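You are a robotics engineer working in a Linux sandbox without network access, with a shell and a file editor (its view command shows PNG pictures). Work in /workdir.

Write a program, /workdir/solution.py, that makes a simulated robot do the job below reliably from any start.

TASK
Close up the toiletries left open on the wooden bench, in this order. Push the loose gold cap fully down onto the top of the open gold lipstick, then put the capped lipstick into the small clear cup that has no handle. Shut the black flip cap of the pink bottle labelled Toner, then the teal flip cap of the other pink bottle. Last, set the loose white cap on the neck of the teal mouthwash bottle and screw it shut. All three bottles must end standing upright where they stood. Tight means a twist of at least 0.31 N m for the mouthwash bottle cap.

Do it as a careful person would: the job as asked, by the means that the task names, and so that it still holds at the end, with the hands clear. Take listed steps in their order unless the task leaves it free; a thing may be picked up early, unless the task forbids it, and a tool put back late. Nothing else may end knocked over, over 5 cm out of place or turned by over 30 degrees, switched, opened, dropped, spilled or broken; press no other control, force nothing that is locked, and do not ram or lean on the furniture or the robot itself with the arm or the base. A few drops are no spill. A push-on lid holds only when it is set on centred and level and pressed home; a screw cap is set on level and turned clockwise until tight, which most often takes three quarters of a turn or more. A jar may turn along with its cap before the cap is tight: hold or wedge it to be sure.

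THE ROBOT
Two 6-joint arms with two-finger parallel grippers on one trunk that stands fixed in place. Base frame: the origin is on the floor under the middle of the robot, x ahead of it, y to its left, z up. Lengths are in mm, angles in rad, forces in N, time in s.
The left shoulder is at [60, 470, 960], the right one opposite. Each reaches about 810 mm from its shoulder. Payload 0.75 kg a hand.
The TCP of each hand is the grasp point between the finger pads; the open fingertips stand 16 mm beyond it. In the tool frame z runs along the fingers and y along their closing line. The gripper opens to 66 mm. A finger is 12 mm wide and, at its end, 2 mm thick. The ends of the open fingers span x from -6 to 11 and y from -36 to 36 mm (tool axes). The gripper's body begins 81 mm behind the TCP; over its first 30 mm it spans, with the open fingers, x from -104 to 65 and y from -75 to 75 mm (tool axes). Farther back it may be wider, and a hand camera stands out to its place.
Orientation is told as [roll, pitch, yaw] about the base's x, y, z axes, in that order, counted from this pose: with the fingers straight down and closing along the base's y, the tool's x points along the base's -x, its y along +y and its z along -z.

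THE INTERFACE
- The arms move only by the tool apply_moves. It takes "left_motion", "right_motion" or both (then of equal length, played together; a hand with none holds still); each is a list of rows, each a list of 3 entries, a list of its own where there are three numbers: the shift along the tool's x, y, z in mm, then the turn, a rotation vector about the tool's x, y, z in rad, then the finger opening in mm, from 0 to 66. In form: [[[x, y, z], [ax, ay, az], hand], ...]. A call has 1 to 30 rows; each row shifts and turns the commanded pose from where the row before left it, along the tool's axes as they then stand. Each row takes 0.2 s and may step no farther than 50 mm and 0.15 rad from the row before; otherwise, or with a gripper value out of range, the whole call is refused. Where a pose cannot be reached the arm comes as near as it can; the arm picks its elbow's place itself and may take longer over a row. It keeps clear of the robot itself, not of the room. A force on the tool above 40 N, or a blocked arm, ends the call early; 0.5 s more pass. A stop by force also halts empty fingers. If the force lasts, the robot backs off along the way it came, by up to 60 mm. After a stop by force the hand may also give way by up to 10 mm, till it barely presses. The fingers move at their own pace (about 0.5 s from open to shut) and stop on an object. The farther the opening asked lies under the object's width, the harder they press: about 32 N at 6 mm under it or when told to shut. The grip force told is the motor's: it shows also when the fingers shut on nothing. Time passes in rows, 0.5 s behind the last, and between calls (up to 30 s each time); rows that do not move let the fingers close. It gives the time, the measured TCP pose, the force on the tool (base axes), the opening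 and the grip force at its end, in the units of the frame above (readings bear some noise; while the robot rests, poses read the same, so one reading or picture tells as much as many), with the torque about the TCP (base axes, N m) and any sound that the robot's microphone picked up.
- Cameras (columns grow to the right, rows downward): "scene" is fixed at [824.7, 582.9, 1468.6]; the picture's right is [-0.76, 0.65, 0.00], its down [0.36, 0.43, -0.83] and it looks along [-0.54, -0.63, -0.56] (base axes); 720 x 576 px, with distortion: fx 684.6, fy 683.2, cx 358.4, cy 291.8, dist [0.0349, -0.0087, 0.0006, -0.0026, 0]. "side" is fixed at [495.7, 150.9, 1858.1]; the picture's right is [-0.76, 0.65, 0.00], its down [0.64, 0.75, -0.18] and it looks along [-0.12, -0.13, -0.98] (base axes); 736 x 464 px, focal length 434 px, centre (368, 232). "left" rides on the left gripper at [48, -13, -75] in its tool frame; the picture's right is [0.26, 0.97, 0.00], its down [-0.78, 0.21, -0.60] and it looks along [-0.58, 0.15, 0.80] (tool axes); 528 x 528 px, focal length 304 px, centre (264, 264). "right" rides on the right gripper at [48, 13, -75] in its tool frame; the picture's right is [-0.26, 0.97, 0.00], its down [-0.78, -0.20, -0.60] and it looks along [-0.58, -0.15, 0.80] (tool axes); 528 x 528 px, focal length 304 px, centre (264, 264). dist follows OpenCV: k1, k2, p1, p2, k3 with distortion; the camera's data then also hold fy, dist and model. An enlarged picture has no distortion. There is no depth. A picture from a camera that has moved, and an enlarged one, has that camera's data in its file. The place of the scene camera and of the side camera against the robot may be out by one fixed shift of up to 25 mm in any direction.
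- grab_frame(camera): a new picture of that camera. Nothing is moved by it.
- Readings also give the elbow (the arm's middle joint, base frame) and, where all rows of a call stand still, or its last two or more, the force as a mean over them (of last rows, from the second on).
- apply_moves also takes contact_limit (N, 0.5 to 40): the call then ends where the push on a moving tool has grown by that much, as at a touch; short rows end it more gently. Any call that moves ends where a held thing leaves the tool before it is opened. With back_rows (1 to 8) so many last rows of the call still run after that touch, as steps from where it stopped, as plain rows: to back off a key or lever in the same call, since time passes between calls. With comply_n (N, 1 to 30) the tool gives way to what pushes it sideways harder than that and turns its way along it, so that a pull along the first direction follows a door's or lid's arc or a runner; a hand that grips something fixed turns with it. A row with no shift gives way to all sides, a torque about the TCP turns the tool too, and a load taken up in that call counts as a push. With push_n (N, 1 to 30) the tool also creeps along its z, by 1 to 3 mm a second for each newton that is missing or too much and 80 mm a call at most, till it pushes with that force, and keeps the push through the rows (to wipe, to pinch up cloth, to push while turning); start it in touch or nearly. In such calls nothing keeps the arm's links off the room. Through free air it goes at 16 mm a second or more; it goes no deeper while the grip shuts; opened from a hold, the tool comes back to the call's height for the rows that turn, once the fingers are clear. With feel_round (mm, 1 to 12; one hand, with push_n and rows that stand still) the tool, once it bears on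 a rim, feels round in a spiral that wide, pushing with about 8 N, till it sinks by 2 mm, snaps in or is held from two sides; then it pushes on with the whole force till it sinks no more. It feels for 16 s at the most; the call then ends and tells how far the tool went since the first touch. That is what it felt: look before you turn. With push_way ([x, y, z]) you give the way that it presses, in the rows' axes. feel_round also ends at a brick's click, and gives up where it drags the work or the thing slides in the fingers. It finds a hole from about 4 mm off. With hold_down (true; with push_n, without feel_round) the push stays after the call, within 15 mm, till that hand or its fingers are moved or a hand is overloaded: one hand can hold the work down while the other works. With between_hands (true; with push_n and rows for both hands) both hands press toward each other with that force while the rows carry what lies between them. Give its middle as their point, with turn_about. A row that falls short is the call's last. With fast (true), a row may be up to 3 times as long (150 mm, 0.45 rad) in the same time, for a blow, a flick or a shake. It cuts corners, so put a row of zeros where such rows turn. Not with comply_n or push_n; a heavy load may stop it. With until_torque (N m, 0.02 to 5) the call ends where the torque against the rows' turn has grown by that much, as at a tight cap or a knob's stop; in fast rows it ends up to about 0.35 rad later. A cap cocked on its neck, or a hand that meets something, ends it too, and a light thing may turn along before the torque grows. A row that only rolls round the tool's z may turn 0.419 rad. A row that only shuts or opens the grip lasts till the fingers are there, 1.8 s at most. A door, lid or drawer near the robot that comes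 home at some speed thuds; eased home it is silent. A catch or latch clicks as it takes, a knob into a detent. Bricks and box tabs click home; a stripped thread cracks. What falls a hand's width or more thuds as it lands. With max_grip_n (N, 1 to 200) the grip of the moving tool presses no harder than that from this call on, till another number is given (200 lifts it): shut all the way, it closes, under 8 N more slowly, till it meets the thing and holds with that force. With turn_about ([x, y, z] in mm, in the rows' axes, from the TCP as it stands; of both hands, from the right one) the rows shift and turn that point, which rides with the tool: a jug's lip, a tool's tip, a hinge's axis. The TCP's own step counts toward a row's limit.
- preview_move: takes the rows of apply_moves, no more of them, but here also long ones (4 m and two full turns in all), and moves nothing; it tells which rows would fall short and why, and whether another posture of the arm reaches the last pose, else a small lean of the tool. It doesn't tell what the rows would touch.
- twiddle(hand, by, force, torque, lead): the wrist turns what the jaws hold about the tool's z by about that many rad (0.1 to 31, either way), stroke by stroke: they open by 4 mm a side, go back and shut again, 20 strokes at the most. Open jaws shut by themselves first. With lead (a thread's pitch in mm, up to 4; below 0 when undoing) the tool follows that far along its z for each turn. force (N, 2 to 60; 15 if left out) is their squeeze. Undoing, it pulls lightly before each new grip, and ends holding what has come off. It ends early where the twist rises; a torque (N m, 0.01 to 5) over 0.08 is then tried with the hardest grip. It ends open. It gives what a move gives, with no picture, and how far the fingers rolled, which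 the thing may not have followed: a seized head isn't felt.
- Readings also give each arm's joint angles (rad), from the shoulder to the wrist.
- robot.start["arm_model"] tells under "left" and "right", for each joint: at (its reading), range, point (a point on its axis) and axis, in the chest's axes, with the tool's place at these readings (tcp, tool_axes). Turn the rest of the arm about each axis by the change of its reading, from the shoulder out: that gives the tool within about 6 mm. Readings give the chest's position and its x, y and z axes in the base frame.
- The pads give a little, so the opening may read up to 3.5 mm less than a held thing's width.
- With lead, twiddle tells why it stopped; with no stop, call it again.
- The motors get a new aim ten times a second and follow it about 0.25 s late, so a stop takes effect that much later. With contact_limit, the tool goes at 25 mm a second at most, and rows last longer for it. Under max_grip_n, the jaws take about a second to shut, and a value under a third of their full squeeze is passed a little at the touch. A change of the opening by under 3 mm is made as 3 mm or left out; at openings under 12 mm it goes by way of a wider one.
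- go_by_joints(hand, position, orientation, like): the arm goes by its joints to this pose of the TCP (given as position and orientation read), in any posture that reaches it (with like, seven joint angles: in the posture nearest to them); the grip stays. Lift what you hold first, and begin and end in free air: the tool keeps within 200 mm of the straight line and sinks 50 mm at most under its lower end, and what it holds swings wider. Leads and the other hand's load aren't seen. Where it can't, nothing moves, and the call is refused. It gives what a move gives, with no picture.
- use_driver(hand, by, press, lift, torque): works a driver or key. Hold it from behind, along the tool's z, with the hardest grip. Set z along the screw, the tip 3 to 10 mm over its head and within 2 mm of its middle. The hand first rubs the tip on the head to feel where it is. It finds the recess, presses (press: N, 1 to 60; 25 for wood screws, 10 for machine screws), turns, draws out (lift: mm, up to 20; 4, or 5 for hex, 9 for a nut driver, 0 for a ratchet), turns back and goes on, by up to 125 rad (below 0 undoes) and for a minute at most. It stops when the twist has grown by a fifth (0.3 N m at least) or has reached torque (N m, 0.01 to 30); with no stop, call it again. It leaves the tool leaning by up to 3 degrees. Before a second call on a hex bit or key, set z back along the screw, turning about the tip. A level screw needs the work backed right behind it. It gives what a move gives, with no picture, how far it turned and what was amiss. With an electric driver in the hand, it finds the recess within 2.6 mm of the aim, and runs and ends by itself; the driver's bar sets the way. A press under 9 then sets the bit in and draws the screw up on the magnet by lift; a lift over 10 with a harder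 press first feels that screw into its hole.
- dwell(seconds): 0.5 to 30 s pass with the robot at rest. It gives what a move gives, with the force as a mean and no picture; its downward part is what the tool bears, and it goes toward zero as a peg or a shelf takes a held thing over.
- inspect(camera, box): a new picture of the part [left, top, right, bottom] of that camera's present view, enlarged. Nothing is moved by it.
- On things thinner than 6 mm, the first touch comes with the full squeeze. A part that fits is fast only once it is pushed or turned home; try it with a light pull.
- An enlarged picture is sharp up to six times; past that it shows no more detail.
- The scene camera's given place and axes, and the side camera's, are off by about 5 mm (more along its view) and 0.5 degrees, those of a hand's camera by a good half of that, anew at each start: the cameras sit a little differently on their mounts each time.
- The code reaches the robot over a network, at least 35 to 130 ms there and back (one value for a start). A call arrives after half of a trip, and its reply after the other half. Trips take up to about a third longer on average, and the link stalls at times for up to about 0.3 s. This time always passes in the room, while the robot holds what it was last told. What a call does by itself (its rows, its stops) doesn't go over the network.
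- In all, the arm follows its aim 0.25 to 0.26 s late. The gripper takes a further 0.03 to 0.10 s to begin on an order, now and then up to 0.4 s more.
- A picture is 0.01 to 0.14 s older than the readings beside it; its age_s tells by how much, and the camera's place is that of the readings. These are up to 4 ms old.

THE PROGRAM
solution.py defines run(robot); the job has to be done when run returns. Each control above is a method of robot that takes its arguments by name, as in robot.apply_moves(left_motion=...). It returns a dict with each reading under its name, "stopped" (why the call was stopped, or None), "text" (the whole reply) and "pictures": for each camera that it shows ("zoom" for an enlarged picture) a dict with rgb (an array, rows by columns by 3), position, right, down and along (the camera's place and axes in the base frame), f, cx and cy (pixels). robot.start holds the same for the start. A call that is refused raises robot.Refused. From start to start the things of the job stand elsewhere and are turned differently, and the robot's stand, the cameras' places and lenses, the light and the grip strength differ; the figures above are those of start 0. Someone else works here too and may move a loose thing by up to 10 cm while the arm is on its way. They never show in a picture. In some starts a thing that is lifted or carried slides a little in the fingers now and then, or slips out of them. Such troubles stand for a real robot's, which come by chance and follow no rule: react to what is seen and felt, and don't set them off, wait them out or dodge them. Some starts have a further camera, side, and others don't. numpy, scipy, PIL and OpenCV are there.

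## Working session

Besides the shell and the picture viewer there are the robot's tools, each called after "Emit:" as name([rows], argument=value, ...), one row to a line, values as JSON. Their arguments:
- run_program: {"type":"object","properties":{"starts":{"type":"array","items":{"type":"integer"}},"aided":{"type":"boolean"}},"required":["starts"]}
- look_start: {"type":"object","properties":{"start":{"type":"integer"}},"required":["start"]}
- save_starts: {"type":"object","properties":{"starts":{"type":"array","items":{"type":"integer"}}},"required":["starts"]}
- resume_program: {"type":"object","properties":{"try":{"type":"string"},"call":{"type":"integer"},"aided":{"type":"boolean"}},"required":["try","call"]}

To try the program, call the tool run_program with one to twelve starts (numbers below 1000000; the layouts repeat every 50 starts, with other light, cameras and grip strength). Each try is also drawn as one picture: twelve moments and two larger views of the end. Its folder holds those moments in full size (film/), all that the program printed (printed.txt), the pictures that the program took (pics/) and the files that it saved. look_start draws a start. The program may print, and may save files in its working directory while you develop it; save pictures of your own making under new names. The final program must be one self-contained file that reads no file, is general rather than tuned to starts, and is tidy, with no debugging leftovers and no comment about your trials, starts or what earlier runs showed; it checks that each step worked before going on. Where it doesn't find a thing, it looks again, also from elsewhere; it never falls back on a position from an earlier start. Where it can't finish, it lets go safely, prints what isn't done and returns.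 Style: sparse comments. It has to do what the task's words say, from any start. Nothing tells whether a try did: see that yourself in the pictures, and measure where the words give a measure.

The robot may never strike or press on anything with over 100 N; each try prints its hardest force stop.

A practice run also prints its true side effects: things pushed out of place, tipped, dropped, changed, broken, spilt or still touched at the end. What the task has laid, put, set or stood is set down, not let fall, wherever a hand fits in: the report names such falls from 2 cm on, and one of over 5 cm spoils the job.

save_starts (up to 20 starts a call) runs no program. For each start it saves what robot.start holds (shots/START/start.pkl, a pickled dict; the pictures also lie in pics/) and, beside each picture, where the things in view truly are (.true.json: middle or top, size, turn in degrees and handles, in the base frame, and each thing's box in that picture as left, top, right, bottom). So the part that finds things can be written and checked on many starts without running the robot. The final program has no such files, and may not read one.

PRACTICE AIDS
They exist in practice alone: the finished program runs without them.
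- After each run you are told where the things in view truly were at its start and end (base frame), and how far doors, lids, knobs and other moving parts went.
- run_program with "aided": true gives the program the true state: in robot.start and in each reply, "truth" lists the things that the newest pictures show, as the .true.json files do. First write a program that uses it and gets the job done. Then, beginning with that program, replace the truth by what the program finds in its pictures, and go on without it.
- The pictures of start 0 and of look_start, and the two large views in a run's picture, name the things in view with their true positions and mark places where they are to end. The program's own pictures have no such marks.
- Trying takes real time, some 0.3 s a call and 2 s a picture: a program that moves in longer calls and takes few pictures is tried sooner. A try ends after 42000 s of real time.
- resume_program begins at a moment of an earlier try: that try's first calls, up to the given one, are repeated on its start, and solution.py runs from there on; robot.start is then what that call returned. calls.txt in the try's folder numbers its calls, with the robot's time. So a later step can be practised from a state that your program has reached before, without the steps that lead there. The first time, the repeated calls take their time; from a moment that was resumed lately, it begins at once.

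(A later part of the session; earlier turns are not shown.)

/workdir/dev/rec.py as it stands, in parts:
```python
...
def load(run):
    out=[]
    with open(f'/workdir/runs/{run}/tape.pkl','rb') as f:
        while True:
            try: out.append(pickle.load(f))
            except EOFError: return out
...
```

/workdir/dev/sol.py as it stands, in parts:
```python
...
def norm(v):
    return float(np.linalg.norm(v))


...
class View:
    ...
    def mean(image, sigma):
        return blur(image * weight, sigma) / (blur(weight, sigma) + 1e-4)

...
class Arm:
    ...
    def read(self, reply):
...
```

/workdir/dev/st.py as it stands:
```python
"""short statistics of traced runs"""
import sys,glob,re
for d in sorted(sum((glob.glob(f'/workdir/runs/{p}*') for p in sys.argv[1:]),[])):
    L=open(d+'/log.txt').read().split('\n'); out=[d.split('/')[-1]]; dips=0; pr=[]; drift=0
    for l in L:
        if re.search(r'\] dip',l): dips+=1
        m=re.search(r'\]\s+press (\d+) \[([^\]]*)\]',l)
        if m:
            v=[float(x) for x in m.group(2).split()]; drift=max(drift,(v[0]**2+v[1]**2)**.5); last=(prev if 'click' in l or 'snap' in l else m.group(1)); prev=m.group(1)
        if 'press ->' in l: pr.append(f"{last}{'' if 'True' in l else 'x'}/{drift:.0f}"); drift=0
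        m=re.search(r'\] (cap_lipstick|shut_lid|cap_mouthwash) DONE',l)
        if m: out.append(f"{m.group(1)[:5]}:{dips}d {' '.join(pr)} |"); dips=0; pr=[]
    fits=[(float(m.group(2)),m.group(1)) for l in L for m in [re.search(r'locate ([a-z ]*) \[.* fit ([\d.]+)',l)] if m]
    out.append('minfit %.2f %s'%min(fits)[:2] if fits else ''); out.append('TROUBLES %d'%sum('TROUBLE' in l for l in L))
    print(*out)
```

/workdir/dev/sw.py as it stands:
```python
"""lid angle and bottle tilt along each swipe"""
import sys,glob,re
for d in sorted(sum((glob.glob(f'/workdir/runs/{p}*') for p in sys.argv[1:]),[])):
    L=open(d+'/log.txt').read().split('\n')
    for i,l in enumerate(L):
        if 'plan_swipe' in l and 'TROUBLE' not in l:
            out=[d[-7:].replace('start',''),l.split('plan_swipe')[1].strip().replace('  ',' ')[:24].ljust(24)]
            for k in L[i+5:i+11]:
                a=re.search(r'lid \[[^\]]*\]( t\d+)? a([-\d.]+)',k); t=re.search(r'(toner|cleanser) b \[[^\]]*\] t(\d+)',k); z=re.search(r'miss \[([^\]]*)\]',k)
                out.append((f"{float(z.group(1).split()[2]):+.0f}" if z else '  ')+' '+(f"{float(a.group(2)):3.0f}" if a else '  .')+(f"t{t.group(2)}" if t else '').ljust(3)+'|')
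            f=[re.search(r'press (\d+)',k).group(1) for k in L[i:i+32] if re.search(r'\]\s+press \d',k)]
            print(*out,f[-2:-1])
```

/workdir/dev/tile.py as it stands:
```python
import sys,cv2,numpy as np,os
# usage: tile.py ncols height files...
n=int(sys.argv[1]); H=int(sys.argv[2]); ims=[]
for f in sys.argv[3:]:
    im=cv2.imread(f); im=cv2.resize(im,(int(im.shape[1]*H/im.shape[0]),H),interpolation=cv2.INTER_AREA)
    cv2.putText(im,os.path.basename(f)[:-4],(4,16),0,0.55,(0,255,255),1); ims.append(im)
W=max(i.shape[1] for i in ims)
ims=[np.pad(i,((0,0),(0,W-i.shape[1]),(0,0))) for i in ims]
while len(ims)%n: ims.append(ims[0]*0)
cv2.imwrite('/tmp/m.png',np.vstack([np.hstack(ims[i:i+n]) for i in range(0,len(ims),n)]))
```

```bash
cd /workdir/dev; python st.py 033; grep -n -E "locate|TROUBLE|survey" /workdir/runs/033_start31/log.txt | cut -c1-260 | sed -n 1,30p
```

```text
033_start26 cap_l:1d 11/3 | shut_:1d 13/3 | shut_:1d 15/1 | cap_m:1d 4x/0 | minfit 0.51 mouthwash bottle TROUBLES 0
033_start31 cap_l:1d 5/2 | shut_:1d 3/1 | shut_:1d 5/1 | cap_m:1d 4x/2 | minfit 0.44 rinsing cup TROUBLES 6
033_start33 cap_l:1d 9/0 | shut_:1d 9/2 | shut_:1d 7/2 | cap_m:1d 4x/0 | minfit 0.57 mouthwash bottle TROUBLES 0
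033_start35 cap_l:1d 7/2 | shut_:1d 9/2 | shut_:1d 9/2 | cap_m:1d 4x/0 | minfit 0.53 mouthwash bottle TROUBLES 0
033_start36 cap_l:1d 3/1 | shut_:1d 5/1 | shut_:1d 11/1 | cap_m:1d 4x/0 | minfit 0.58 mouthwash bottle TROUBLES 0
033_start37 cap_l:1d 3/0 | shut_:1d 11/4 | shut_:1d 7/1 | cap_m:1d 4x/1 | minfit 0.54 mouthwash bottle TROUBLES 0
033_start38 cap_l:1d 7/1 | shut_:1d 15/3 | shut_:1d 7/1 | cap_m:1d 4x/0 | minfit 0.52 mouthwash bottle TROUBLES 0
033_start39 cap_l:1d 5/0 | shut_:1d 13/3 | shut_:1d 5/3 | cap_m:1d 4x/0 | minfit 0.44 mouthwash bottle TROUBLES 0
1:[48 80] survey bench 850.9 n 14 lipstick cap [-0.8  2.5] ; lipstick [0.9 3.5] ; rinsing cup [-2.2  2.9] ; toner bottle [1.7 4.1] [ 2. 97.]; cleanser bottle [4.2 3.8] [184.  97.]; mouthwash bottle [3.3 4. ] ; mouthwash bottle cap [4.  1.9]  
3:[52 116] locate lipstick cap [469.1 123. ] moved [-0.1  0.5] err [-0.9  3.   0.6] fit 0.95 seen True 
5:[55 119] locate lipstick cap [469.  123.1] moved [-0.1  0. ] err [-1.   3.1  0.5] fit 0.86 seen True 
11:[64 138] locate lipstick [522.5 -12.6] moved [-0.4 -0.1] err [0.5 3.4 0.4] fit 0.63 seen True | held at [25.1  0.3 39.8] lean -37.0 side -0.1 err [0.9 3.5 1.2] 
13:[75 156] locate lipstick [522.7 -12.7] moved [ 0.2 -0.1] err [0.7 3.3 0.3] fit 0.71 seen True | held at [25.4  0.1 39.7] lean -37.5 side 0.1 err [0.2 4.4 0.8] 
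26:[96 196] locate rinsing cup [498.8 254.2] moved [0.  0.3] err [-2.2  3.2  0.3] fit 0.71 seen True | held at [41.8  0.3 61.8] lean -37.7 side -0.0 err [-3.   2.   0.7] 
28:[99 201] locate TROUBLE the rinsing cup does not show where it was 
29:[99 201] stow_lipstick TROUBLE the rinsing cup does not show where it was 
33:[137 287] survey bench 850.5 n 34 capped lipstick None ; rinsing cup [-2.6  3.1] ; toner bottle [1.4 4.4] [ 2. 94.]; cleanser bottle [4.4 3.9] [180. 100.]; mouthwash bottle [3.6 4.3] ; mouthwash bottle cap [4.2 1.9]   T: lipstick [ 303  467 1112] t23; lipst
36:[140 322] locate rinsing cup [498.5 254.6] moved [0.2 0.6] err [-2.5  3.6  0.5] fit 0.70 seen True | held at [41.8  0.1 61.8] lean -37.6 side 0.1 err [-3.1  3.4  1. ] 
38:[144 329] locate TROUBLE the rinsing cup does not show where it was 
39:[144 329] stow_lipstick TROUBLE the rinsing cup does not show where it was 
43:[182 417] survey bench 850.7 n 50 capped lipstick None ; rinsing cup [-3.1  3.1] ; toner bottle [1.4 4.4] [ 0. 97.]; cleanser bottle [4.4 3.9] [180. 100.]; mouthwash bottle [3.9 4.4] ; mouthwash bottle cap [4.2 1.8]   T: lipstick cap [ 309  469 1128] t23; b
46:[185 452] locate rinsing cup [498.4 254.3] moved [0.5 0.2] err [-2.6  3.3  0.7] fit 0.70 seen True | held at [41.7  0.1 61.9] lean -37.6 side 0.1 err [-2.9  2.7  1.5] 
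48:[189 459] locate TROUBLE the rinsing cup does not show where it was 
49:[189 459] stow_lipstick TROUBLE the rinsing cup does not show where it was 
54:[221 527] survey bench 850.8 n 63 capped lipstick None ; rinsing cup [-3.   2.7] ; toner bottle [2.  4.8] [ 2. 97.]; cleanser bottle [4.5 3.9] [182.  97.]; mouthwash bottle [3.5 4.4] ; mouthwash bottle cap [4.2 1.9]   T: lipstick [ 303  469 1113] t23; lipst
57:[224 562] locate rinsing cup [498.7 254.2] moved [0.7 0.5] err [-2.3  3.2  0.8] fit 0.64 seen True | held at [41.7  0.1 61.9] lean -37.5 side 0.2 err [-2.9  3.1  1.3] 
59:[228 570] locate rinsing cup [499.5 252.3] moved [ 0.8 -1.9] err [-1.5  1.3  0.8] fit 0.44 seen True | held at [41.6 -0.  61.8] lean -37.2 side 0.2 err [-2.9  3.7  2.4] 
70:[247 609] locate toner bottle [591.8 -64.5] moved [-0.1  0.7] err [1.8 5.5 0.8] fit 0.90 seen True 
83:[263 643] locate toner bottle [591.8 -64.7] moved [-0.  -0.2] err [1.8 5.3 0.8] fit 0.79 seen True 
94:[279 672] locate toner bottle [591.6 -64.8] moved [-0.2 -0.1] err [1.6 5.2 0.8] fit 0.85 seen True 
99:[284 683] locate cleanser bottle [ 574.6 -295.5] moved [0.2 0.7] err [4.6 4.5 0.9] fit 0.67 seen True 
112:[298 712] locate cleanser bottle [ 574.6 -295.7] moved [ 0.  -0.2] err [4.6 4.3 0.9] fit 0.69 seen True 
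124:[310 734] locate cleanser bottle [ 574.5 -295.6] moved [-0.1  0. ] err [4.5 4.4 0.9] fit 0.92 seen True 
127:[314 741] locate mouthwash bottle cap [ 434.3 -287.2] moved [0.1 0.9] err [4.3 2.8 0.9] fit 0.89 seen True 
129:[320 750] locate mouthwash bottle cap [ 434.2 -286.9] moved [-0.1  0.2] err [4.2 3.1 0.9] fit 0.87 seen True 
135:[328 766] locate mouthwash bottle [ 593.4 -214.2] moved [-0.2  0.4] err [3.4 4.8 0.9] fit 0.81 seen True | held at [ 8.4 -0.3 20.1] lean -30.0 side 0.5 err [3.4 4.6 1.6] 
137:[335 778] locate mouthwash bottle [ 593.4 -214.2] moved [0. 0.] err [3.4 4.8 0.9] fit 0.81 seen True | held at [ 8.4 -0.3 20.1] lean -30.0 side 0.6 err [2.9 5.1 1.8] 
146:[353 806] locate mouthwash bottle cap [ 587.6 -216.1] moved [-3.9 -0.7] err [2.6 4.9 1.4] fit 0.87 seen True 
```

```bash
cd /workdir/dev; sed -i 's/for k in L\[i+5:i+11\]/for k in L[i+5:i+13]/' sw.py; python sw.py 033; grep -c "swipe DONE" /workdir/runs/033*/log.txt
```

```text
26 right [ 3.8 5.8 -7.2]    -0   .   | -2  78   | -2  52   | -1  31   | +2  25   | +1   .   | -1   .   |      .   | ['13']
26 right [ 1.9 0.7 -9.8]    -1   .   | +1  71   | -0  47   | -1  33   | -0  24   | +1   .   | +1   .   |      .   | ['15']
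31 right [ 4.9 6.8 -5.4]    -2   .   | -1  76   | -2  49   | -2  30   | +1  21   | +1   .   | +0   .   |      .   | ['3']
31 right [ 2.6 0.9 -9.6]    -2   .   | -0  67   | -1  48   | +1  36   | -1  24   | +0   .   | +1   .   |      .   | ['5']
33 left [ 5.2 -6.6 -5.4]    +3   .   | -5  70   | -4  45   | -2  26   | -1  16   | -1   .   | +1   .   |      .   | ['9']
33 right [ 1.8 0.9 -9.8]    +0   .   | -1  72   | +0  48   | -0  32   | -1  21   | -0   .   | +1   .   |      .   | ['7']
35 left [ 5.5 -6.9 -4.7]    -0   .   | -0  74   | -1  48   | +0  33   | -0  18   | -2   .   | -1   .   |      .   | ['9']
35 right [ 3.8 2. -9. ]     -0   .   | -0  76   | -1  52   | -0  38   | -1  28   | -2  25   | +1   .   |      .   | ['9']
36 left [ 4.8 -7.4 -4.7]    -2   .   | -2  70   | -2  45   | -2  28   | -1  17   | +0   .   | -2   .   |      .   | ['5']
36 right [ 1.8 0.8 -9.8]    +1   .   | -0  75   | -0  50   | +0  36   | -1  22   | -1  21   | +0   .   |      .   | ['11']
37 left [ 5.5 -6.9 -4.7]    -2   .   | -2  72   | -2  47   | -1  28   | +0  20   | -3   .   | +1   .   |      .   | ['11']
37 right [ 3.8 2. -9. ]     -1   .   | -1  76   | +0  52   | -1  35   | -0  30   | -3  28   | -1   .   |      .   | ['7']
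38 left [ 4.6 -7. -5.4]     -2   .   | +0  76   | -1  48   | -3  25   | -2  17   | +1   .   | -1   .   |      .   | ['15']
38 right [ 1.8 0.9 -9.8]    -1   .   | -1  72   | -1  49   | -0  35   | -1  25   | -1   .   | +3   .   |      .   | ['7']
39 left [ 5.2 -6.6 -5.4]    +1   .   | -0  71   | +0  50   | -2  28   | +0  21   | -0   .   | -0   .   |      .   | ['13']
39 right [ 1.8 0.9 -9.8]    -1   .   | +1  75   | -0  50   | -1  33   | -1  23   | +1   .   | +0   .   |      .   | ['5']
/workdir/runs/033_start26/log.txt:2
/workdir/runs/033_start31/log.txt:2
/workdir/runs/033_start33/log.txt:2
/workdir/runs/033_start35/log.txt:2
/workdir/runs/033_start36/log.txt:2
/workdir/runs/033_start37/log.txt:2
/workdir/runs/033_start38/log.txt:2
/workdir/runs/033_start39/log.txt:2
```

```bash
cd /workdir/runs/033_start31; python /workdir/dev/tile.py 3 450 L096.jpg L099.jpg L144.jpg L189.jpg L224.jpg L228.jpg; grep -h "locate rinsing" ../033*/log.txt | sed 's/.*moved/moved/; s/seen.*lean/lean/' | cut -c1-80
```

```text
moved [-0.1  0.1] err [6.4 0.7 0.8] fit 0.61 lean -8.0 side 0.3 err [8.2 0.2 0.7
moved [0.2 0. ] err [6.6 0.7 0.9] fit 0.65 lean -7.9 side 0.3 err [ 9.   0.1 -0.
moved [0.  0.3] err [-2.2  3.2  0.3] fit 0.71 lean -37.7 side -0.0 err [-3.   2.
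moved [0.2 0.6] err [-2.5  3.6  0.5] fit 0.70 lean -37.6 side 0.1 err [-3.1  3.4
moved [0.5 0.2] err [-2.6  3.3  0.7] fit 0.70 lean -37.6 side 0.1 err [-2.9  2.7
moved [0.7 0.5] err [-2.3  3.2  0.8] fit 0.64 lean -37.5 side 0.2 err [-2.9  3.1
moved [ 0.8 -1.9] err [-1.5  1.3  0.8] fit 0.44 lean -37.2 side 0.2 err [-2.9  3
moved [-0.1  0.2] err [-1.6  0.2  1.6] fit 0.70 lean -3.8 side 0.0 err [-0.5 -0.
moved [ 0.  -0.1] err [-1.6  0.1  1.6] fit 0.70 lean -3.9 side 0.1 err [-1.2  0.
moved [-0.3 -0. ] err [-0.3  1.3  0.8] fit 0.57 lean -24.8 side 0.1 err [-0.3  0
moved [-0.1 -0.1] err [-0.3  1.2  0.8] fit 0.69 lean -24.8 side 0.2 err [0.2 1.3
moved [0.7 0.3] err [ 9.8 -5.2  1.7] fit 0.66 lean -0.1 side 0.4 err [10.7 -5.2 
moved [-0. -0.] err [ 9.8 -5.2  1.9] fit 0.66 lean -0.2 side 0.4 err [10.1 -5.6 
moved [-0.4  0.2] err [ 4.1 -1.5 -0.2] fit 0.63 lean -0.5 side 0.4 err [ 5.2 -1.
moved [0.2 0.1] err [ 4.3 -1.3 -0.2] fit 0.64 lean -0.5 side 0.4 err [ 4.8 -1.3 
moved [ 0.1 -0.1] err [-1.8  2.   1.8] fit 0.69 lean -3.8 side 0.1 err [-0.7  2.
moved [ 0.  -0.3] err [-1.7  1.8  1.9] fit 0.65 lean -3.9 side 0.1 err [-1.1  2.
moved [ 0.9 -0.7] err [-1.8  0.9  1.5] fit 0.71 lean -11.0 side 0.1 err [-0.7  1
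moved [ 1.2 -0.8] err [-0.6  0.1  1.6] fit 0.71 lean -11.0 side 0.1 err [-0.4  1
```

View /tmp/m.png

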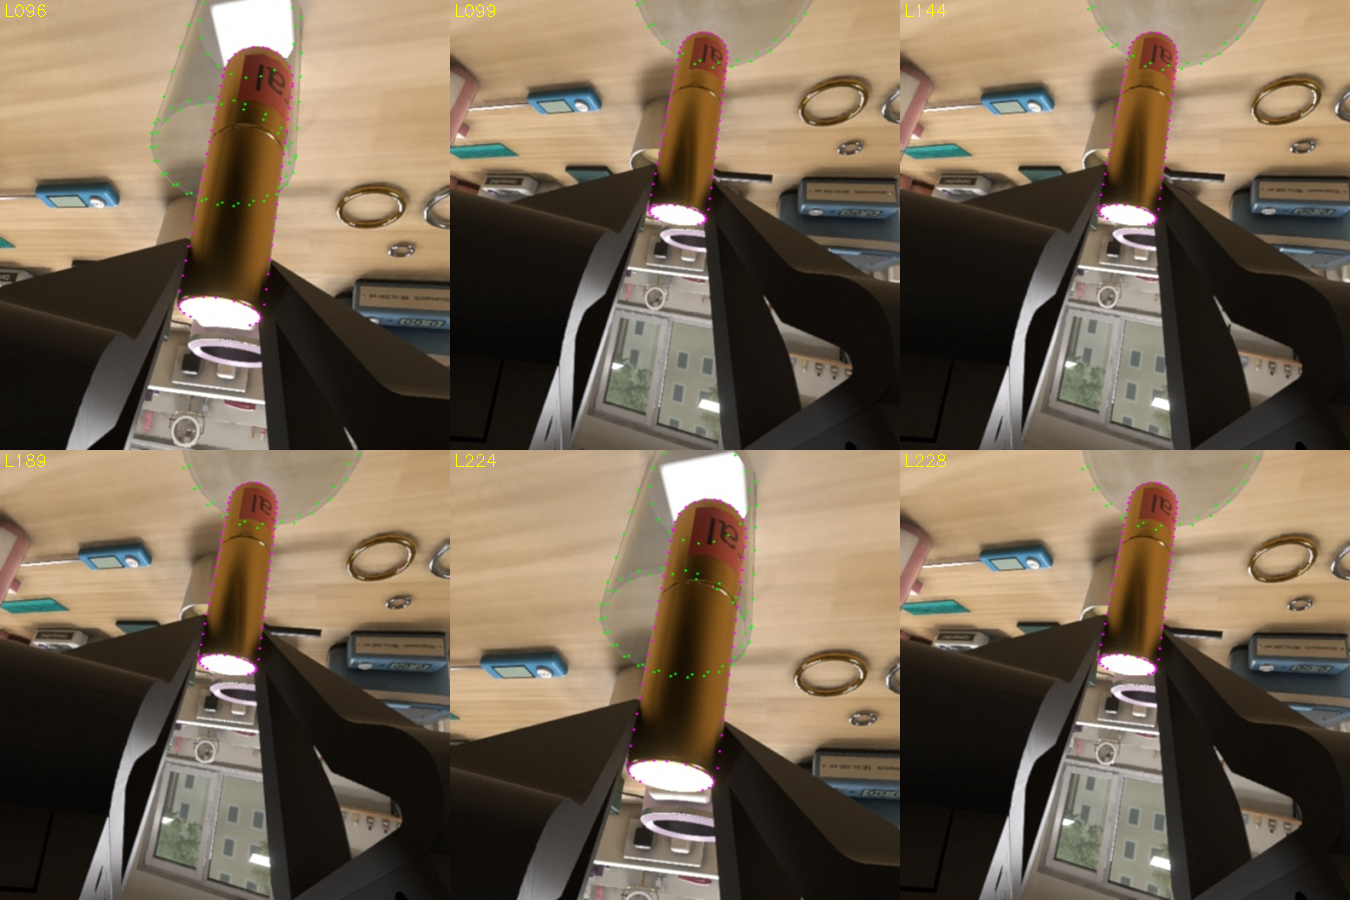

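```bash
cd /workdir/runs; for d in 0*; do [ -f $d/log.txt ] && grep -m1 "survey" $d/log.txt | grep -o "T: .*" | sed "s/^/$d /" | cut -c1-200; done; ls 033_start31 | grep -v "^L"; head -c 1500 033_start31/calls.txt
```

```text
calls.txt
film
film.png
log.txt
pics
printed.txt
solution.py
tape.pkl
1 0.9 s go_by_joints
2 5.2 s apply_moves
3 6.2 s apply_moves
4 7.0 s go_by_joints
5 10.3 s apply_moves
6 11.4 s apply_moves
7 11.5 s grab_frame
8 11.6 s inspect
9 11.8 s inspect
10 11.9 s inspect
11 12.1 s inspect
12 12.2 s inspect
13 12.4 s inspect
14 12.6 s inspect
15 12.7 s inspect
16 12.9 s inspect
17 15.9 s apply_moves
18 16.0 s grab_frame
19 18.7 s apply_moves
20 18.8 s grab_frame
21 21.3 s apply_moves
22 21.4 s grab_frame
23 25.1 s apply_moves
24 25.3 s grab_frame
25 31.0 s apply_moves
26 31.1 s grab_frame
27 34.0 s apply_moves
28 34.1 s grab_frame
29 40.9 s apply_moves
30 41.9 s apply_moves
31 42.0 s grab_frame
32 46.4 s apply_moves
33 49.3 s apply_moves
34 49.4 s grab_frame
35 52.1 s apply_moves
36 52.2 s grab_frame
37 54.8 s apply_moves
38 54.9 s grab_frame
39 58.4 s apply_moves
40 58.5 s grab_frame
41 64.2 s apply_moves
42 64.3 s grab_frame
43 67.2 s apply_moves
44 67.3 s grab_frame
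45 74.1 s apply_moves
46 75.1 s apply_moves
47 75.3 s grab_frame
48 79.7 s apply_moves
49 110.9 s apply_moves
50 115.8 s apply_moves
51 115.9 s grab_frame
52 116.8 s inspect
53 119.4 s apply_moves
54 119.5 s grab_frame
55 120.8 s inspect
56 123.6 s apply_moves
57 125.2 s apply_moves
58 126.9 s apply_moves
59 128.5 s apply_moves
60 129.7 s apply_moves
61 131.8 s apply_moves
62 137.7 s apply_moves
63 137.8 s grab_frame
64 139.3 s inspect
65 141.8 s apply_moves
66 143.6 s apply_moves
67 145.4 s apply_moves
68 147.1 s apply_moves
69 148.9 s apply_moves
70 150.6 s apply_moves
71 152.2 s appl
```

```bash
cd /workdir/dev; cat > an10.py <<'E'
import glob,pickle,numpy as np
for d in sorted(glob.glob('/workdir/runs/0*')):
    try: f=open(d+'/tape.pkl','rb')
    except OSError: continue
    first={}; out=[]; n=0
    try:
        while n<62:
            name,kw,r=pickle.load(f); 
            for t in r.get('truth') or []:
                if t['name'] in ('bangle','press-on nail stand','rechargeable battery'): continue
                c=np.array(t['centre'])
                if t['name'] in first:
                    if np.linalg.norm((c-first[t['name']][0])[:2])>6 and t['name'] in ('lipstick','lipstick cap','rinsing cup','toner bottle','cleanser bottle','mouthwash bottle','mouthwash bottle cap') and not any(o[0]==t['name'] for o in out): out.append((t['name'],first[t['name']],c,n))
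                else: first[t['name']]=c,n
            n+=1
    except EOFError: pass
    if first and n>=50: print(d[-12:],len(first),out)
E
python an10.py
```

```text
s/007_start0 23 []
s/008_start0 21 [('lipstick cap', (array([420., 220., 873.]), 0), array([403.,  67., 967.]), 50)]
s/009_start0 21 [('mouthwash bottle cap', (array([ 380., -190.,  858.]), 0), array([ 334., -109., 1068.]), 52)]
s/010_start0 21 [('mouthwash bottle cap', (array([ 380., -190.,  858.]), 0), array([ 330., -111., 1064.]), 49)]
s/011_start0 22 [('mouthwash bottle cap', (array([ 380., -190.,  858.]), 0), array([ 330., -111., 1064.]), 49)]
s/012_start0 21 [('mouthwash bottle cap', (array([ 380., -190.,  858.]), 0), array([ 330., -111., 1064.]), 49)]
s/013_start0 21 []
s/014_start0 21 []
s/015_start0 21 [('mouthwash bottle cap', (array([ 380., -190.,  858.]), 0), array([ 330., -111., 1064.]), 49)]
s/016_start0 21 [('mouthwash bottle cap', (array([ 380., -190.,  858.]), 0), array([ 330., -111., 1064.]), 49)]
s/017_start0 21 [('mouthwash bottle cap', (array([ 380., -190.,  858.]), 0), array([ 330., -111., 1064.]), 49)]
s/018_start1 20 []
s/018_start3 22 []
s/019_start1 15 []
s/020_start2 20 []
s/020_start4 22 []
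s/020_start7 21 []
s/021_start0 22 [('lipstick cap', (array([420., 220., 873.]), 0), array([403.,  67., 979.]), 58)]
s/022_start1 20 []
s/022_start2 20 [('lipstick cap', (array([470., 170., 873.]), 0), array([366.,  93., 980.]), 60)]
s/022_start3 22 [('lipstick cap', (array([420., 120., 873.]), 0), array([504.,  90., 980.]), 59)]
s/022_start4 23 [('lipstick cap', (array([420., 170., 873.]), 0), array([487.,  50., 978.]), 60)]
s/022_start5 22 []
s/022_start6 20 [('lipstick cap', (array([470., 120., 873.]), 0), array([389.,   0., 979.]), 59)]
s/022_start7 23 [('lipstick cap', (array([420., 170., 873.]), 0), array([519., 126., 980.]), 59)]
s/022_start8 20 [('lipstick cap', (array([470., 170., 873.]), 0), array([442., -26., 980.]), 61)]
/023_start10 22 []
s/023_start9 20 [('lipstick cap', (array([470., 120., 873.]), 0), array([444.,  75., 978.]), 61)]
/024_start11 22 []
/024_start12 22 [('lipstick cap', (array([420., 170., 873.]), 0), array([446.,  49., 979.]), 60)]
/024_start13 22 []
/024_start14 20 []
/024_start15 20 []
/024_start16 21 []
/024_start17 22 []
/024_start18 21 [('lipstick cap', (array([420., 220., 873.]), 0), array([354., 211., 981.]), 61)]
/025_start11 22 []
/027_start26 24 []
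/027_start27 22 [('lipstick cap', (array([420., 170., 873.]), 0), array([482., 100., 980.]), 60)]
/027_start28 21 [('lipstick cap', (array([470., 220., 873.]), 0), array([519.,  65., 977.]), 60)]
/027_start29 23 [('lipstick cap', (array([420., 170., 873.]), 0), array([381.,  57., 981.]), 60)]
/027_start30 22 [('lipstick cap', (array([420., 120., 873.]), 16), array([438.,  76., 978.]), 60)]
/027_start31 20 []
/027_start32 22 []
/027_start33 22 [('lipstick cap', (array([420., 170., 873.]), 0), array([ 350.,   69., 1122.]), 60)]
/027_start34 22 []
/027_start35 21 [('lipstick cap', (array([470., 220., 873.]), 0), array([480.,  19., 979.]), 60)]
/027_start36 22 [('lipstick cap', (array([420., 170., 873.]), 0), array([345., 176., 983.]), 60)]
/027_start37 21 []
/033_start26 24 [('lipstick cap', (array([420., 120., 873.]), 0), array([340.,  -8., 980.]), 61)]
/033_start31 20 []
/033_start33 22 []
/033_start35 21 []
/033_start36 22 [('lipstick cap', (array([420., 170., 873.]), 0), array([345., 177., 983.]), 60)]
/033_start37 21 []
/033_start38 22 [('lipstick cap', (array([420., 170., 873.]), 0), array([479., 160., 980.]), 60)]
/033_start39 23 [('lipstick cap', (array([420., 170., 873.]), 0), array([494., 135., 978.]), 60)]
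```

```bash
cd /workdir/runs; for d in 033*; do echo -n "${d: -2}: "; grep " roll " $d/log.txt | awk '{for(i=1;i<=NF;i++) if($i=="Mz") printf "%s/%s ", $(i+1), $(i+3)}' | rev | cut -d' ' -f1-16 | rev; echo -n "   n="; grep -c " roll " $d/log.txt; done; grep -E " roll |tighten|release" 033_start39/log.txt | tail -14 | cut -c1-170
```

```text
26:    n=37
31:    n=38
33:    n=35
35:    n=35
36:    n=35
37:    n=34
38:    n=35
39:    n=37
[249 452] roll q5 1.56 Mz 0.04 other -0.06 op 27.9 [ 437.7 -166.5 1016.5] 
[250 453] roll q5 1.70 Mz 0.07 other 0.06 op 27.9 [ 437.8 -166.4 1016. ] 
[251 454] roll q5 1.83 Mz 0.22 other -0.08 op 27.9 [ 437.2 -166.7 1016.2] 
[252 455] roll q5 1.88 Mz 0.25 other -0.35 op 27.9 [ 437.6 -166.5 1016.2] 
[253 456] roll q5 1.92 Mz 0.36 other -0.07 op 27.9 [ 437.4 -166.5 1016.1] 
[254 457] roll q5 1.97 Mz 0.41 other -0.21 op 27.9 [ 436.8 -166.9 1016.4] 
[255 458] roll q5 2.01 Mz 0.41 other -0.44 op 27.9 [ 437.3 -166.6 1016.3] 
[256 459] roll q5 2.06 Mz 0.48 other -0.42 op 27.6 [ 437.6 -166.6 1016.2] 
[257 459] roll q5 2.11 Mz 0.57 other -0.31 op 27.6 [ 437.3 -166.9 1016.2] 
[259 462] release op 44.6 
[259 462] tighten DONE ========== 
[263 470] release op 66.0  T: mw b [ 440 -169  934]
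[268 479] release op 66.0 
[273 491] release op 56.7 bash: rev: command not found
bash: rev: command not found
bash: rev: command not found
bash: rev: command not found
bash: rev: command not found
bash: rev: command not found
bash: rev: command not found
bash: rev: command not found
bash: rev: command not found
bash: rev: command not found
bash: rev: command not found
bash: rev: command not found
bash: rev: command not found
bash: rev: command not found
bash: rev: command not found
bash: rev: command not found
```

```bash
cd /workdir/dev; cat > tw.py <<'E'
import sys,glob,re,numpy as np
for d in sorted(sum((glob.glob(f'/workdir/runs/{p}*') for p in sys.argv[1:]),[])):
    try: v=np.array([[float(x) for x in m] for m in re.findall(r'roll q5 (\S+) Mz (\S+) other (\S+)',open(d+'/log.txt').read())])
    except OSError: continue
    if len(v)<12: continue
    b=np.median(v[:10,1]); print(d[-12:],len(v),'base %.2f sd %.2f'%(b,v[2:25,1].std()),'turn %.2f'%(v[-1,0]-v[0,0]),' '.join('%.2f'%x for x in v[-9:,1]-b),'| other %.2f'%(v[-2:,2].mean()-np.median(v[:20,2])))
E
python tw.py 026 027 033
```

```text
26_start1020 35 base 0.08 sd 0.02 turn 4.37 -0.03 -0.02 0.00 0.01 0.13 0.20 0.27 0.33 0.43 | other -0.12
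026_start119 36 base 0.06 sd 0.02 turn 4.42 0.00 0.01 -0.03 0.16 0.27 0.29 0.32 0.37 0.46 | other -0.29
/026_start14 37 base 0.05 sd 0.02 turn 4.48 0.00 -0.01 0.18 0.25 0.25 0.29 0.38 0.40 0.44 | other -0.33
026_start322 36 base 0.07 sd 0.04 turn 4.42 -0.01 -0.04 0.02 0.19 0.19 0.30 0.33 0.36 0.42 | other -0.35
6_start50021 37 base 0.06 sd 0.02 turn 4.47 -0.00 0.04 0.15 0.20 0.27 0.32 0.33 0.40 0.43 | other -0.26
026_start624 35 base 0.07 sd 0.02 turn 4.37 0.01 0.01 0.01 0.07 0.15 0.23 0.32 0.34 0.49 | other -0.33
26_start7423 72 base 0.02 sd 0.03 turn 4.36 0.04 0.00 0.05 0.03 0.19 0.25 0.30 0.40 0.43 | other -0.12
_start999925 35 base 0.07 sd 0.02 turn 4.37 0.01 0.02 0.01 0.02 0.17 0.22 0.28 0.30 0.40 | other -0.20
/027_start27 38 base 0.07 sd 0.02 turn 4.51 -0.02 0.13 0.22 0.30 0.36 0.38 0.30 0.37 0.45 | other -0.36
/027_start28 35 base 0.08 sd 0.02 turn 4.37 -0.02 -0.01 -0.03 0.02 0.14 0.21 0.26 0.32 0.41 | other -0.28
/027_start29 35 base 0.06 sd 0.02 turn 4.38 0.02 -0.00 -0.01 -0.01 0.15 0.23 0.23 0.34 0.41 | other -0.29
/027_start30 36 base 0.04 sd 0.02 turn 4.42 0.01 0.07 -0.00 0.17 0.24 0.33 0.24 0.39 0.46 | other -0.20
/027_start32 75 base 0.05 sd 0.02 turn 4.70 -0.01 0.03 0.03 0.19 0.26 0.33 0.32 0.30 0.42 | other -0.12
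/027_start34 72 base 0.03 sd 0.02 turn 4.37 0.05 0.05 0.02 0.01 0.16 0.23 0.32 0.36 0.51 | other -0.35
/033_start26 37 base 0.09 sd 0.03 turn 4.47 -0.07 -0.06 0.13 0.22 0.23 0.30 0.34 0.39 0.43 | other -0.36
/033_start31 38 base 0.08 sd 0.02 turn 4.53 -0.02 0.23 0.27 0.31 0.38 0.38 0.28 0.37 0.47 | other -0.28
/033_start33 35 base 0.07 sd 0.02 turn 4.38 -0.02 0.01 -0.01 -0.03 0.13 0.24 0.27 0.36 0.46 | other -0.31
/033_start35 35 base 0.06 sd 0.02 turn 4.37 -0.04 0.03 0.00 -0.03 0.15 0.23 0.35 0.32 0.41 | other -0.29
/033_start36 35 base 0.06 sd 0.03 turn 4.37 -0.01 0.07 -0.00 0.00 0.18 0.24 0.33 0.34 0.42 | other -0.28
/033_start37 34 base 0.06 sd 0.02 turn 4.32 -0.03 0.02 0.02 0.02 0.03 0.20 0.26 0.36 0.41 | other -0.19
/033_start38 35 base 0.07 sd 0.02 turn 4.38 0.00 0.00 -0.01 0.00 0.15 0.20 0.28 0.36 0.42 | other -0.26
/033_start39 37 base 0.08 sd 0.02 turn 4.47 -0.04 -0.01 0.14 0.17 0.28 0.32 0.32 0.40 0.48 | other -0.40
```

```bash
cd /workdir/dev; python - <<'E'
from rec import load
T=load('033_start39')
for i in range(225,262):
    name,kw,r=T[i]
    t=[t for t in r.get('truth') or [] if t['name'] in('mouthwash bottle cap','mouthwash bottle')]
    if i in (225,257): print(t)
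    if 'right_moment' in r: print(i,name,r['right_joint angles'][-1],r['left_joint angles'][-1],r['right_moment'][2],r['left_moment'][2],[(x['name'][-3:],x.get('turn'),x['centre'][2]) for x in t],r['heard'] if r.get('heard') else '')
E
grep -n "until_torque\|twiddle" *.py | head
```

```text
[{'name': 'mouthwash bottle', 'centre': [441.0, -169.0, 934.0], 'size': [60.0, 60.0, 168.0], 'yaw': -93.0, 'tilt': 0, 'foot_top_z': [850.0, 1018.0]}, {'name': 'mouthwash bottle cap', 'centre': [442.0, -169.0, 1016.0], 'size': [29.0, 29.0, 16.0], 'yaw': 87.0, 'tilt': 0, 'foot_top_z': [1008.0, 1024.0]}]
225 apply_moves -1.801 0.92 0.05 0.03 [('tle', None, 934.0), ('cap', None, 1016.0)] 
226 apply_moves -1.662 0.92 0.09 0.03 [('tle', None, 934.0), ('cap', None, 1016.0)] 
227 apply_moves -1.522 0.918 0.04 0.02 [('tle', None, 934.0), ('cap', None, 1016.0)] 
228 apply_moves -1.384 0.92 0.12 0.15 [('tle', None, 934.0), ('cap', None, 1016.0)] 
229 apply_moves -1.239 0.92 0.08 0.01 [('tle', None, 934.0), ('cap', None, 1016.0)] 
230 apply_moves -1.103 0.918 0.08 -0.04 [('tle', None, 934.0), ('cap', None, 1016.0)] 
231 apply_moves -0.963 0.918 0.09 -0.03 [('tle', None, 935.0), ('cap', None, 1016.0)] 
232 apply_moves -0.822 0.918 0.08 0.02 [('tle', None, 935.0), ('cap', None, 1016.0)] 
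233 apply_moves -0.684 0.918 0.07 0.01 [('tle', None, 935.0), ('cap', None, 1016.0)] 
234 apply_moves -0.543 0.918 0.06 0.06 [('tle', None, 935.0), ('cap', None, 1016.0)] 
235 apply_moves -0.403 0.918 0.05 0.05 [('tle', None, 935.0), ('cap', None, 1016.0)] 
236 apply_moves -0.26 0.918 0.05 0.04 [('tle', None, 935.0), ('cap', None, 1016.0)] 
237 apply_moves -0.124 0.918 0.09 0.03 [('tle', None, 935.0), ('cap', None, 1016.0)] 
238 apply_moves 0.019 0.916 0.05 0.06 [('tle', None, 935.0), ('cap', None, 1016.0)] 
239 apply_moves 0.157 0.916 0.09 0.06 [('tle', None, 935.0), ('cap', None, 1016.0)] 
240 apply_moves 0.3 0.916 0.07 -0.08 [('tle', None, 936.0), ('cap', None, 1016.0)] 
241 apply_moves 0.438 0.916 0.1 0.04 [('tle', None, 936.0), ('cap', None, 1016.0)] 
242 apply_moves 0.579 0.916 0.09 0.1 [('tle', None, 936.0), ('cap', None, 1016.0)] 
243 apply_moves 0.717 0.916 0.07 -0.01 [('tle', None, 936.0), ('cap', None, 1016.0)] 
244 apply_moves 0.862 0.916 0.03 -0.03 [('tle', None, 936.0), ('cap', None, 1016.0)] 
245 apply_moves 0.998 0.916 0.06 0.0 [('tle', None, 936.0), ('cap', None, 1016.0)] 
246 apply_moves 1.136 0.916 0.1 -0.11 [('tle', None, 936.0), ('cap', None, 1016.0)] 
247 apply_moves 1.279 0.916 0.05 0.02 [('tle', None, 936.0), ('cap', None, 1016.0)] 
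248 apply_moves 1.419 0.916 0.06 0.0 [('tle', None, 936.0), ('cap', None, 1016.0)] 
249 apply_moves 1.559 0.916 0.04 -0.06 [('tle', None, 936.0), ('cap', None, 1016.0)] 
250 apply_moves 1.702 0.916 0.07 0.06 [('tle', None, 936.0), ('cap', None, 1016.0)] 
251 apply_moves 1.829 0.918 0.22 -0.08 [('tle', None, 936.0), ('cap', None, 1016.0)] 
252 apply_moves 1.878 0.916 0.25 -0.35 [('tle', None, 936.0), ('cap', None, 1016.0)] 
253 apply_moves 1.922 0.916 0.36 -0.07 [('tle', None, 936.0), ('cap', None, 1016.0)] 
254 apply_moves 1.969 0.918 0.41 -0.21 [('tle', None, 936.0), ('cap', None, 1016.0)] 
255 apply_moves 2.012 0.918 0.41 -0.44 [('tle', None, 936.0), ('cap', None, 1016.0)] 
256 apply_moves 2.059 0.916 0.48 -0.42 [('tle', None, 936.0), ('cap', None, 1016.0)] 
[{'name': 'mouthwash bottle', 'centre': [441.0, -170.0, 936.0], 'size': [60.0, 60.0, 168.0], 'yaw': -94.0, 'tilt': 0, 'foot_top_z': [852.0, 1020.0]}, {'name': 'mouthwash bottle cap', 'centre': [441.0, -169.0, 1016.0], 'size': [29.0, 29.0, 16.0], 'yaw': -134.0, 'tilt': 0, 'foot_top_z': [1008.0, 1024.0]}]
257 apply_moves 2.107 0.916 0.57 -0.31 [('tle', None, 936.0), ('cap', None, 1016.0)] 
258 apply_moves 2.103 0.916 0.09 -0.12 [('tle', None, 936.0), ('cap', None, 1016.0)] 
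259 apply_moves 2.103 0.918 0.0 -0.17 [('tle', None, 936.0), ('cap', None, 1016.0)] 
260 apply_moves 2.103 0.918 -0.04 -0.17 [('tle', None, 936.0), ('cap', None, 1016.0)] 
261 apply_moves -0.005 0.918 0.04 -0.09 [('tle', None, 936.0), ('cap', None, 1015.0)] 
exp5.py:37:        r=cell.take(rb.twiddle(hand='right',by=3.0,force=20,torque=0.4,lead=3)); print(r['text'][:400]); snap(rb,cell,bot+80*UP,f't{i}'); st(rb,arm,f'turn {i} M {arm.moment}',*N)
exp8.py:27:        r=cell.take(rb.twiddle(hand='right',by=3.0,force=20,torque=0.4,lead=3)); print(r['text'][:300],'...',r['text'][-500:]); arm.look(); snap(rb,cell,bot+80*UP,f't{i}'); st(rb,arm,f'turn {i} M {arm.moment}',*N)
```

```bash
cd /workdir/dev; cat > /workdir/solution.py <<'E'
def run(robot):
    for i in range(14):
        r=robot.apply_moves(right_motion=[[[0,0,0],[0,0,0.05],0]])
        t=[(x['yaw'],x['centre'][2]) for x in r.get('truth') or [] if x['name'] in('mouthwash bottle cap','mouthwash bottle')]
        print(r['right_joint angles'][-1],r['right_moment'][2],r['left_moment'][2],r['right_grip_force'],t,r.get('heard'),r['stopped'])
E
grep -h "" /workdir/runs/033_start39/calls.txt | sed -n 255,259p
```

```text
255 457.8 s apply_moves
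256 458.6 s apply_moves
257 459.4 s apply_moves
258 460.4 s apply_moves
259 461.6 s apply_moves
```

Emit:
resume_program(try="033_start39", call=257, aided=true)

```text
start 39: the program ran to its end; ended at 471 s after 14 calls; force stops 0; side effects: mouthwash is still touched; mouthwash/cap is still touched; picture: runs/034_start39/film.png
truly, at the start (base frame, mm): lipstick middle [494.0, 135.0, 884.0], turned 91.0 degrees; rinsing cup middle [512.0, 298.0, 898.0], turned -29.0 degrees; toner bottle lid middle [563.0, -20.0, 1009.0], turned to 100.0 degrees (shut 0.0, open 150.0); cleanser bottle lid middle [496.0, -250.0, 1016.0], turned to 100.0 degrees (shut 0.0, open 150.0); mouthwash bottle middle [441.0, -168.0, 934.0], turned -94.0 degrees; mouthwash bottle cap middle [380.0, -240.0, 858.0], turned 90.0 degrees; lipstick cap middle [420.0, 170.0, 873.0], turned 90.0 degrees; cleanser bottle middle [520.0, -250.0, 924.0], turned 90.0 degrees; toner bottle middle [540.0, -20.0, 921.0], turned -90.0 degrees; bath thermometer power button middle [585.0, 122.0, 865.0], slid to -0.0 (shut 0.0, open 2.0); nail buffer middle [610.0, -160.0, 861.0], turned 82.0 degrees; bath thermometer middle [585.0, 40.0, 857.0], turned -90.0 degrees; blusher brush middle [600.0, -390.0, 863.0], turned 95.0 degrees
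truly, at the end (base frame, mm): lipstick middle [522.0, 295.0, 889.0], turned 109.0 degrees; rinsing cup middle [512.0, 297.0, 898.0], turned -27.0 degrees; toner bottle lid middle [539.0, -20.0, 995.0], turned to -0.0 degrees (shut 0.0, open 150.0); cleanser bottle lid middle [521.0, -250.0, 1002.0], turned to -0.0 degrees (shut 0.0, open 150.0); mouthwash bottle middle [436.0, -172.0, 937.0], turned -94.0 degrees; mouthwash bottle cap middle [436.0, -173.0, 1017.0], turned -145.0 degrees; cleanser bottle middle [520.0, -250.0, 925.0], turned 90.0 degrees; toner bottle middle [540.0, -20.0, 921.0], turned -90.0 degrees; nail buffer middle [610.0, -160.0, 861.0], turned 82.0 degrees; blusher brush middle [600.0, -390.0, 863.0], turned 95.0 degrees; comb middle [690.0, -180.0, 852.0], turned 93.0 degrees; bath thermometer middle [585.0, 40.0, 857.0], turned -90.0 degrees; foundation brush middle [660.0, -390.0, 860.0], turned 95.0 degrees; bath thermometer power button middle [585.0, 122.0, 865.0], slid to -0.0 (shut 0.0, open 2.0); steriliser box start button middle [785.0, -240.0, 892.0], slid to -0.0 (shut 0.0, open 2.0); steriliser box middle [840.0, -200.0, 880.0], turned -90.0 degrees
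truly, parts that move: toner bottle lid turns from 0 (shut) to 150 (open) degrees: 100 at the start, -0 to 100 on the way, -0 at the end; cleanser bottle lid turns from 0 (shut) to 150 (open) degrees: 100 at the start, -0 to 100 on the way, -0 at the end; bath thermometer power button slides from 0 (shut) to 2 (open) mm: -0 at the start, -0 to -0 on the way, -0 at the end; wax heater dial turns from 0 (shut) to 140 (open) degrees: 0 at the start, 0 to 0 on the way, 0 at the end; label printer print button slides from 0 (shut) to 2 (open) mm: -0 at the start, -0 to -0 on the way, -0 at the end; steriliser box start button slides from 0 (shut) to 2 (open) mm: -0 at the start, -0 to -0 on the way, -0 at the end; brush washer power button slides from 0 (shut) to 2 (open) mm: -0 at the start, -0 to -0 on the way, -0 at the end; steriliser box lid turns from 0 (shut) to 105 (open) degrees: -0 at the start, -0 to -0 on the way, -0 at the end
2.155 0.64 -0.47 33.0 [(-94.0, 936.0), (-136.0, 1016.0)] None None
2.199 0.64 -0.38 33.4 [(-94.0, 936.0), (-138.0, 1016.0)] None None
2.253 0.63 -0.43 33.4 [(-94.0, 936.0), (-140.0, 1016.0)] None None
2.297 0.69 -0.44 32.7 [(-94.0, 936.0), (-143.0, 1016.0)] None None
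2.347 0.71 -0.39 32.9 [(-94.0, 936.0), (-144.0, 1016.0)] None None
2.395 0.73 -0.39 32.5 [(-94.0, 936.0), (-144.0, 1016.0)] None None
2.449 0.64 -0.38 32.6 [(-94.0, 936.0), (-144.0, 1016.0)] None None
2.505 0.51 -0.28 32.5 [(-94.0, 936.0), (-144.0, 1016.0)] None None
2.552 0.55 -0.49 33.1 [(-94.0, 937.0), (-144.0, 1016.0)] None None
2.608 0.52 -0.38 33.1 [(-94.0, 937.0), (-144.0, 1016.0)] None None
2.648 0.62 -0.31 32.6 [(-94.0, 937.0), (-144.0, 1016.0)] None None
2.704 0.63 -0.25 32.6 [(-94.0, 937.0), (-144.0, 1016.0)] None None
2.763 0.32 -0.12 32.8 [(-94.0, 937.0), (-144.0, 1016.0)] None None
2.787 0.89 -0.53 32.7 [(-94.0, 937.0), (-145.0, 1017.0)] None None
```

```bash
cd /workdir/dev; python - <<'E'
import glob,pickle,numpy as np
out=[]
for d in sorted(glob.glob('/workdir/runs/02[2-7]*')+glob.glob('/workdir/runs/033*')):
    try: f=open(d+'/tape.pkl','rb')
    except OSError: continue
    g={'left':[], 'right':[]}
    try:
        while True:
            name,kw,r=pickle.load(f)
            for s in g:
                if r.get(s+'_grip_force',0)>5 and 25<r[s+'_opening']<62 : g[s].append(r[s+'_grip_force'])
    except Exception: pass
    if g['right']: out.append(round(np.median(g['right'])))
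print(sorted(out))
E
```

```text
[24, 26, 26, 27, 27, 27, 27, 28, 28, 28, 28, 28, 28, 29, 29, 30, 31, 31, 31, 32, 32, 32, 33, 33, 33, 33, 33, 33, 33, 33, 33, 33, 33, 33, 33, 33, 33, 33, 33, 33]
```

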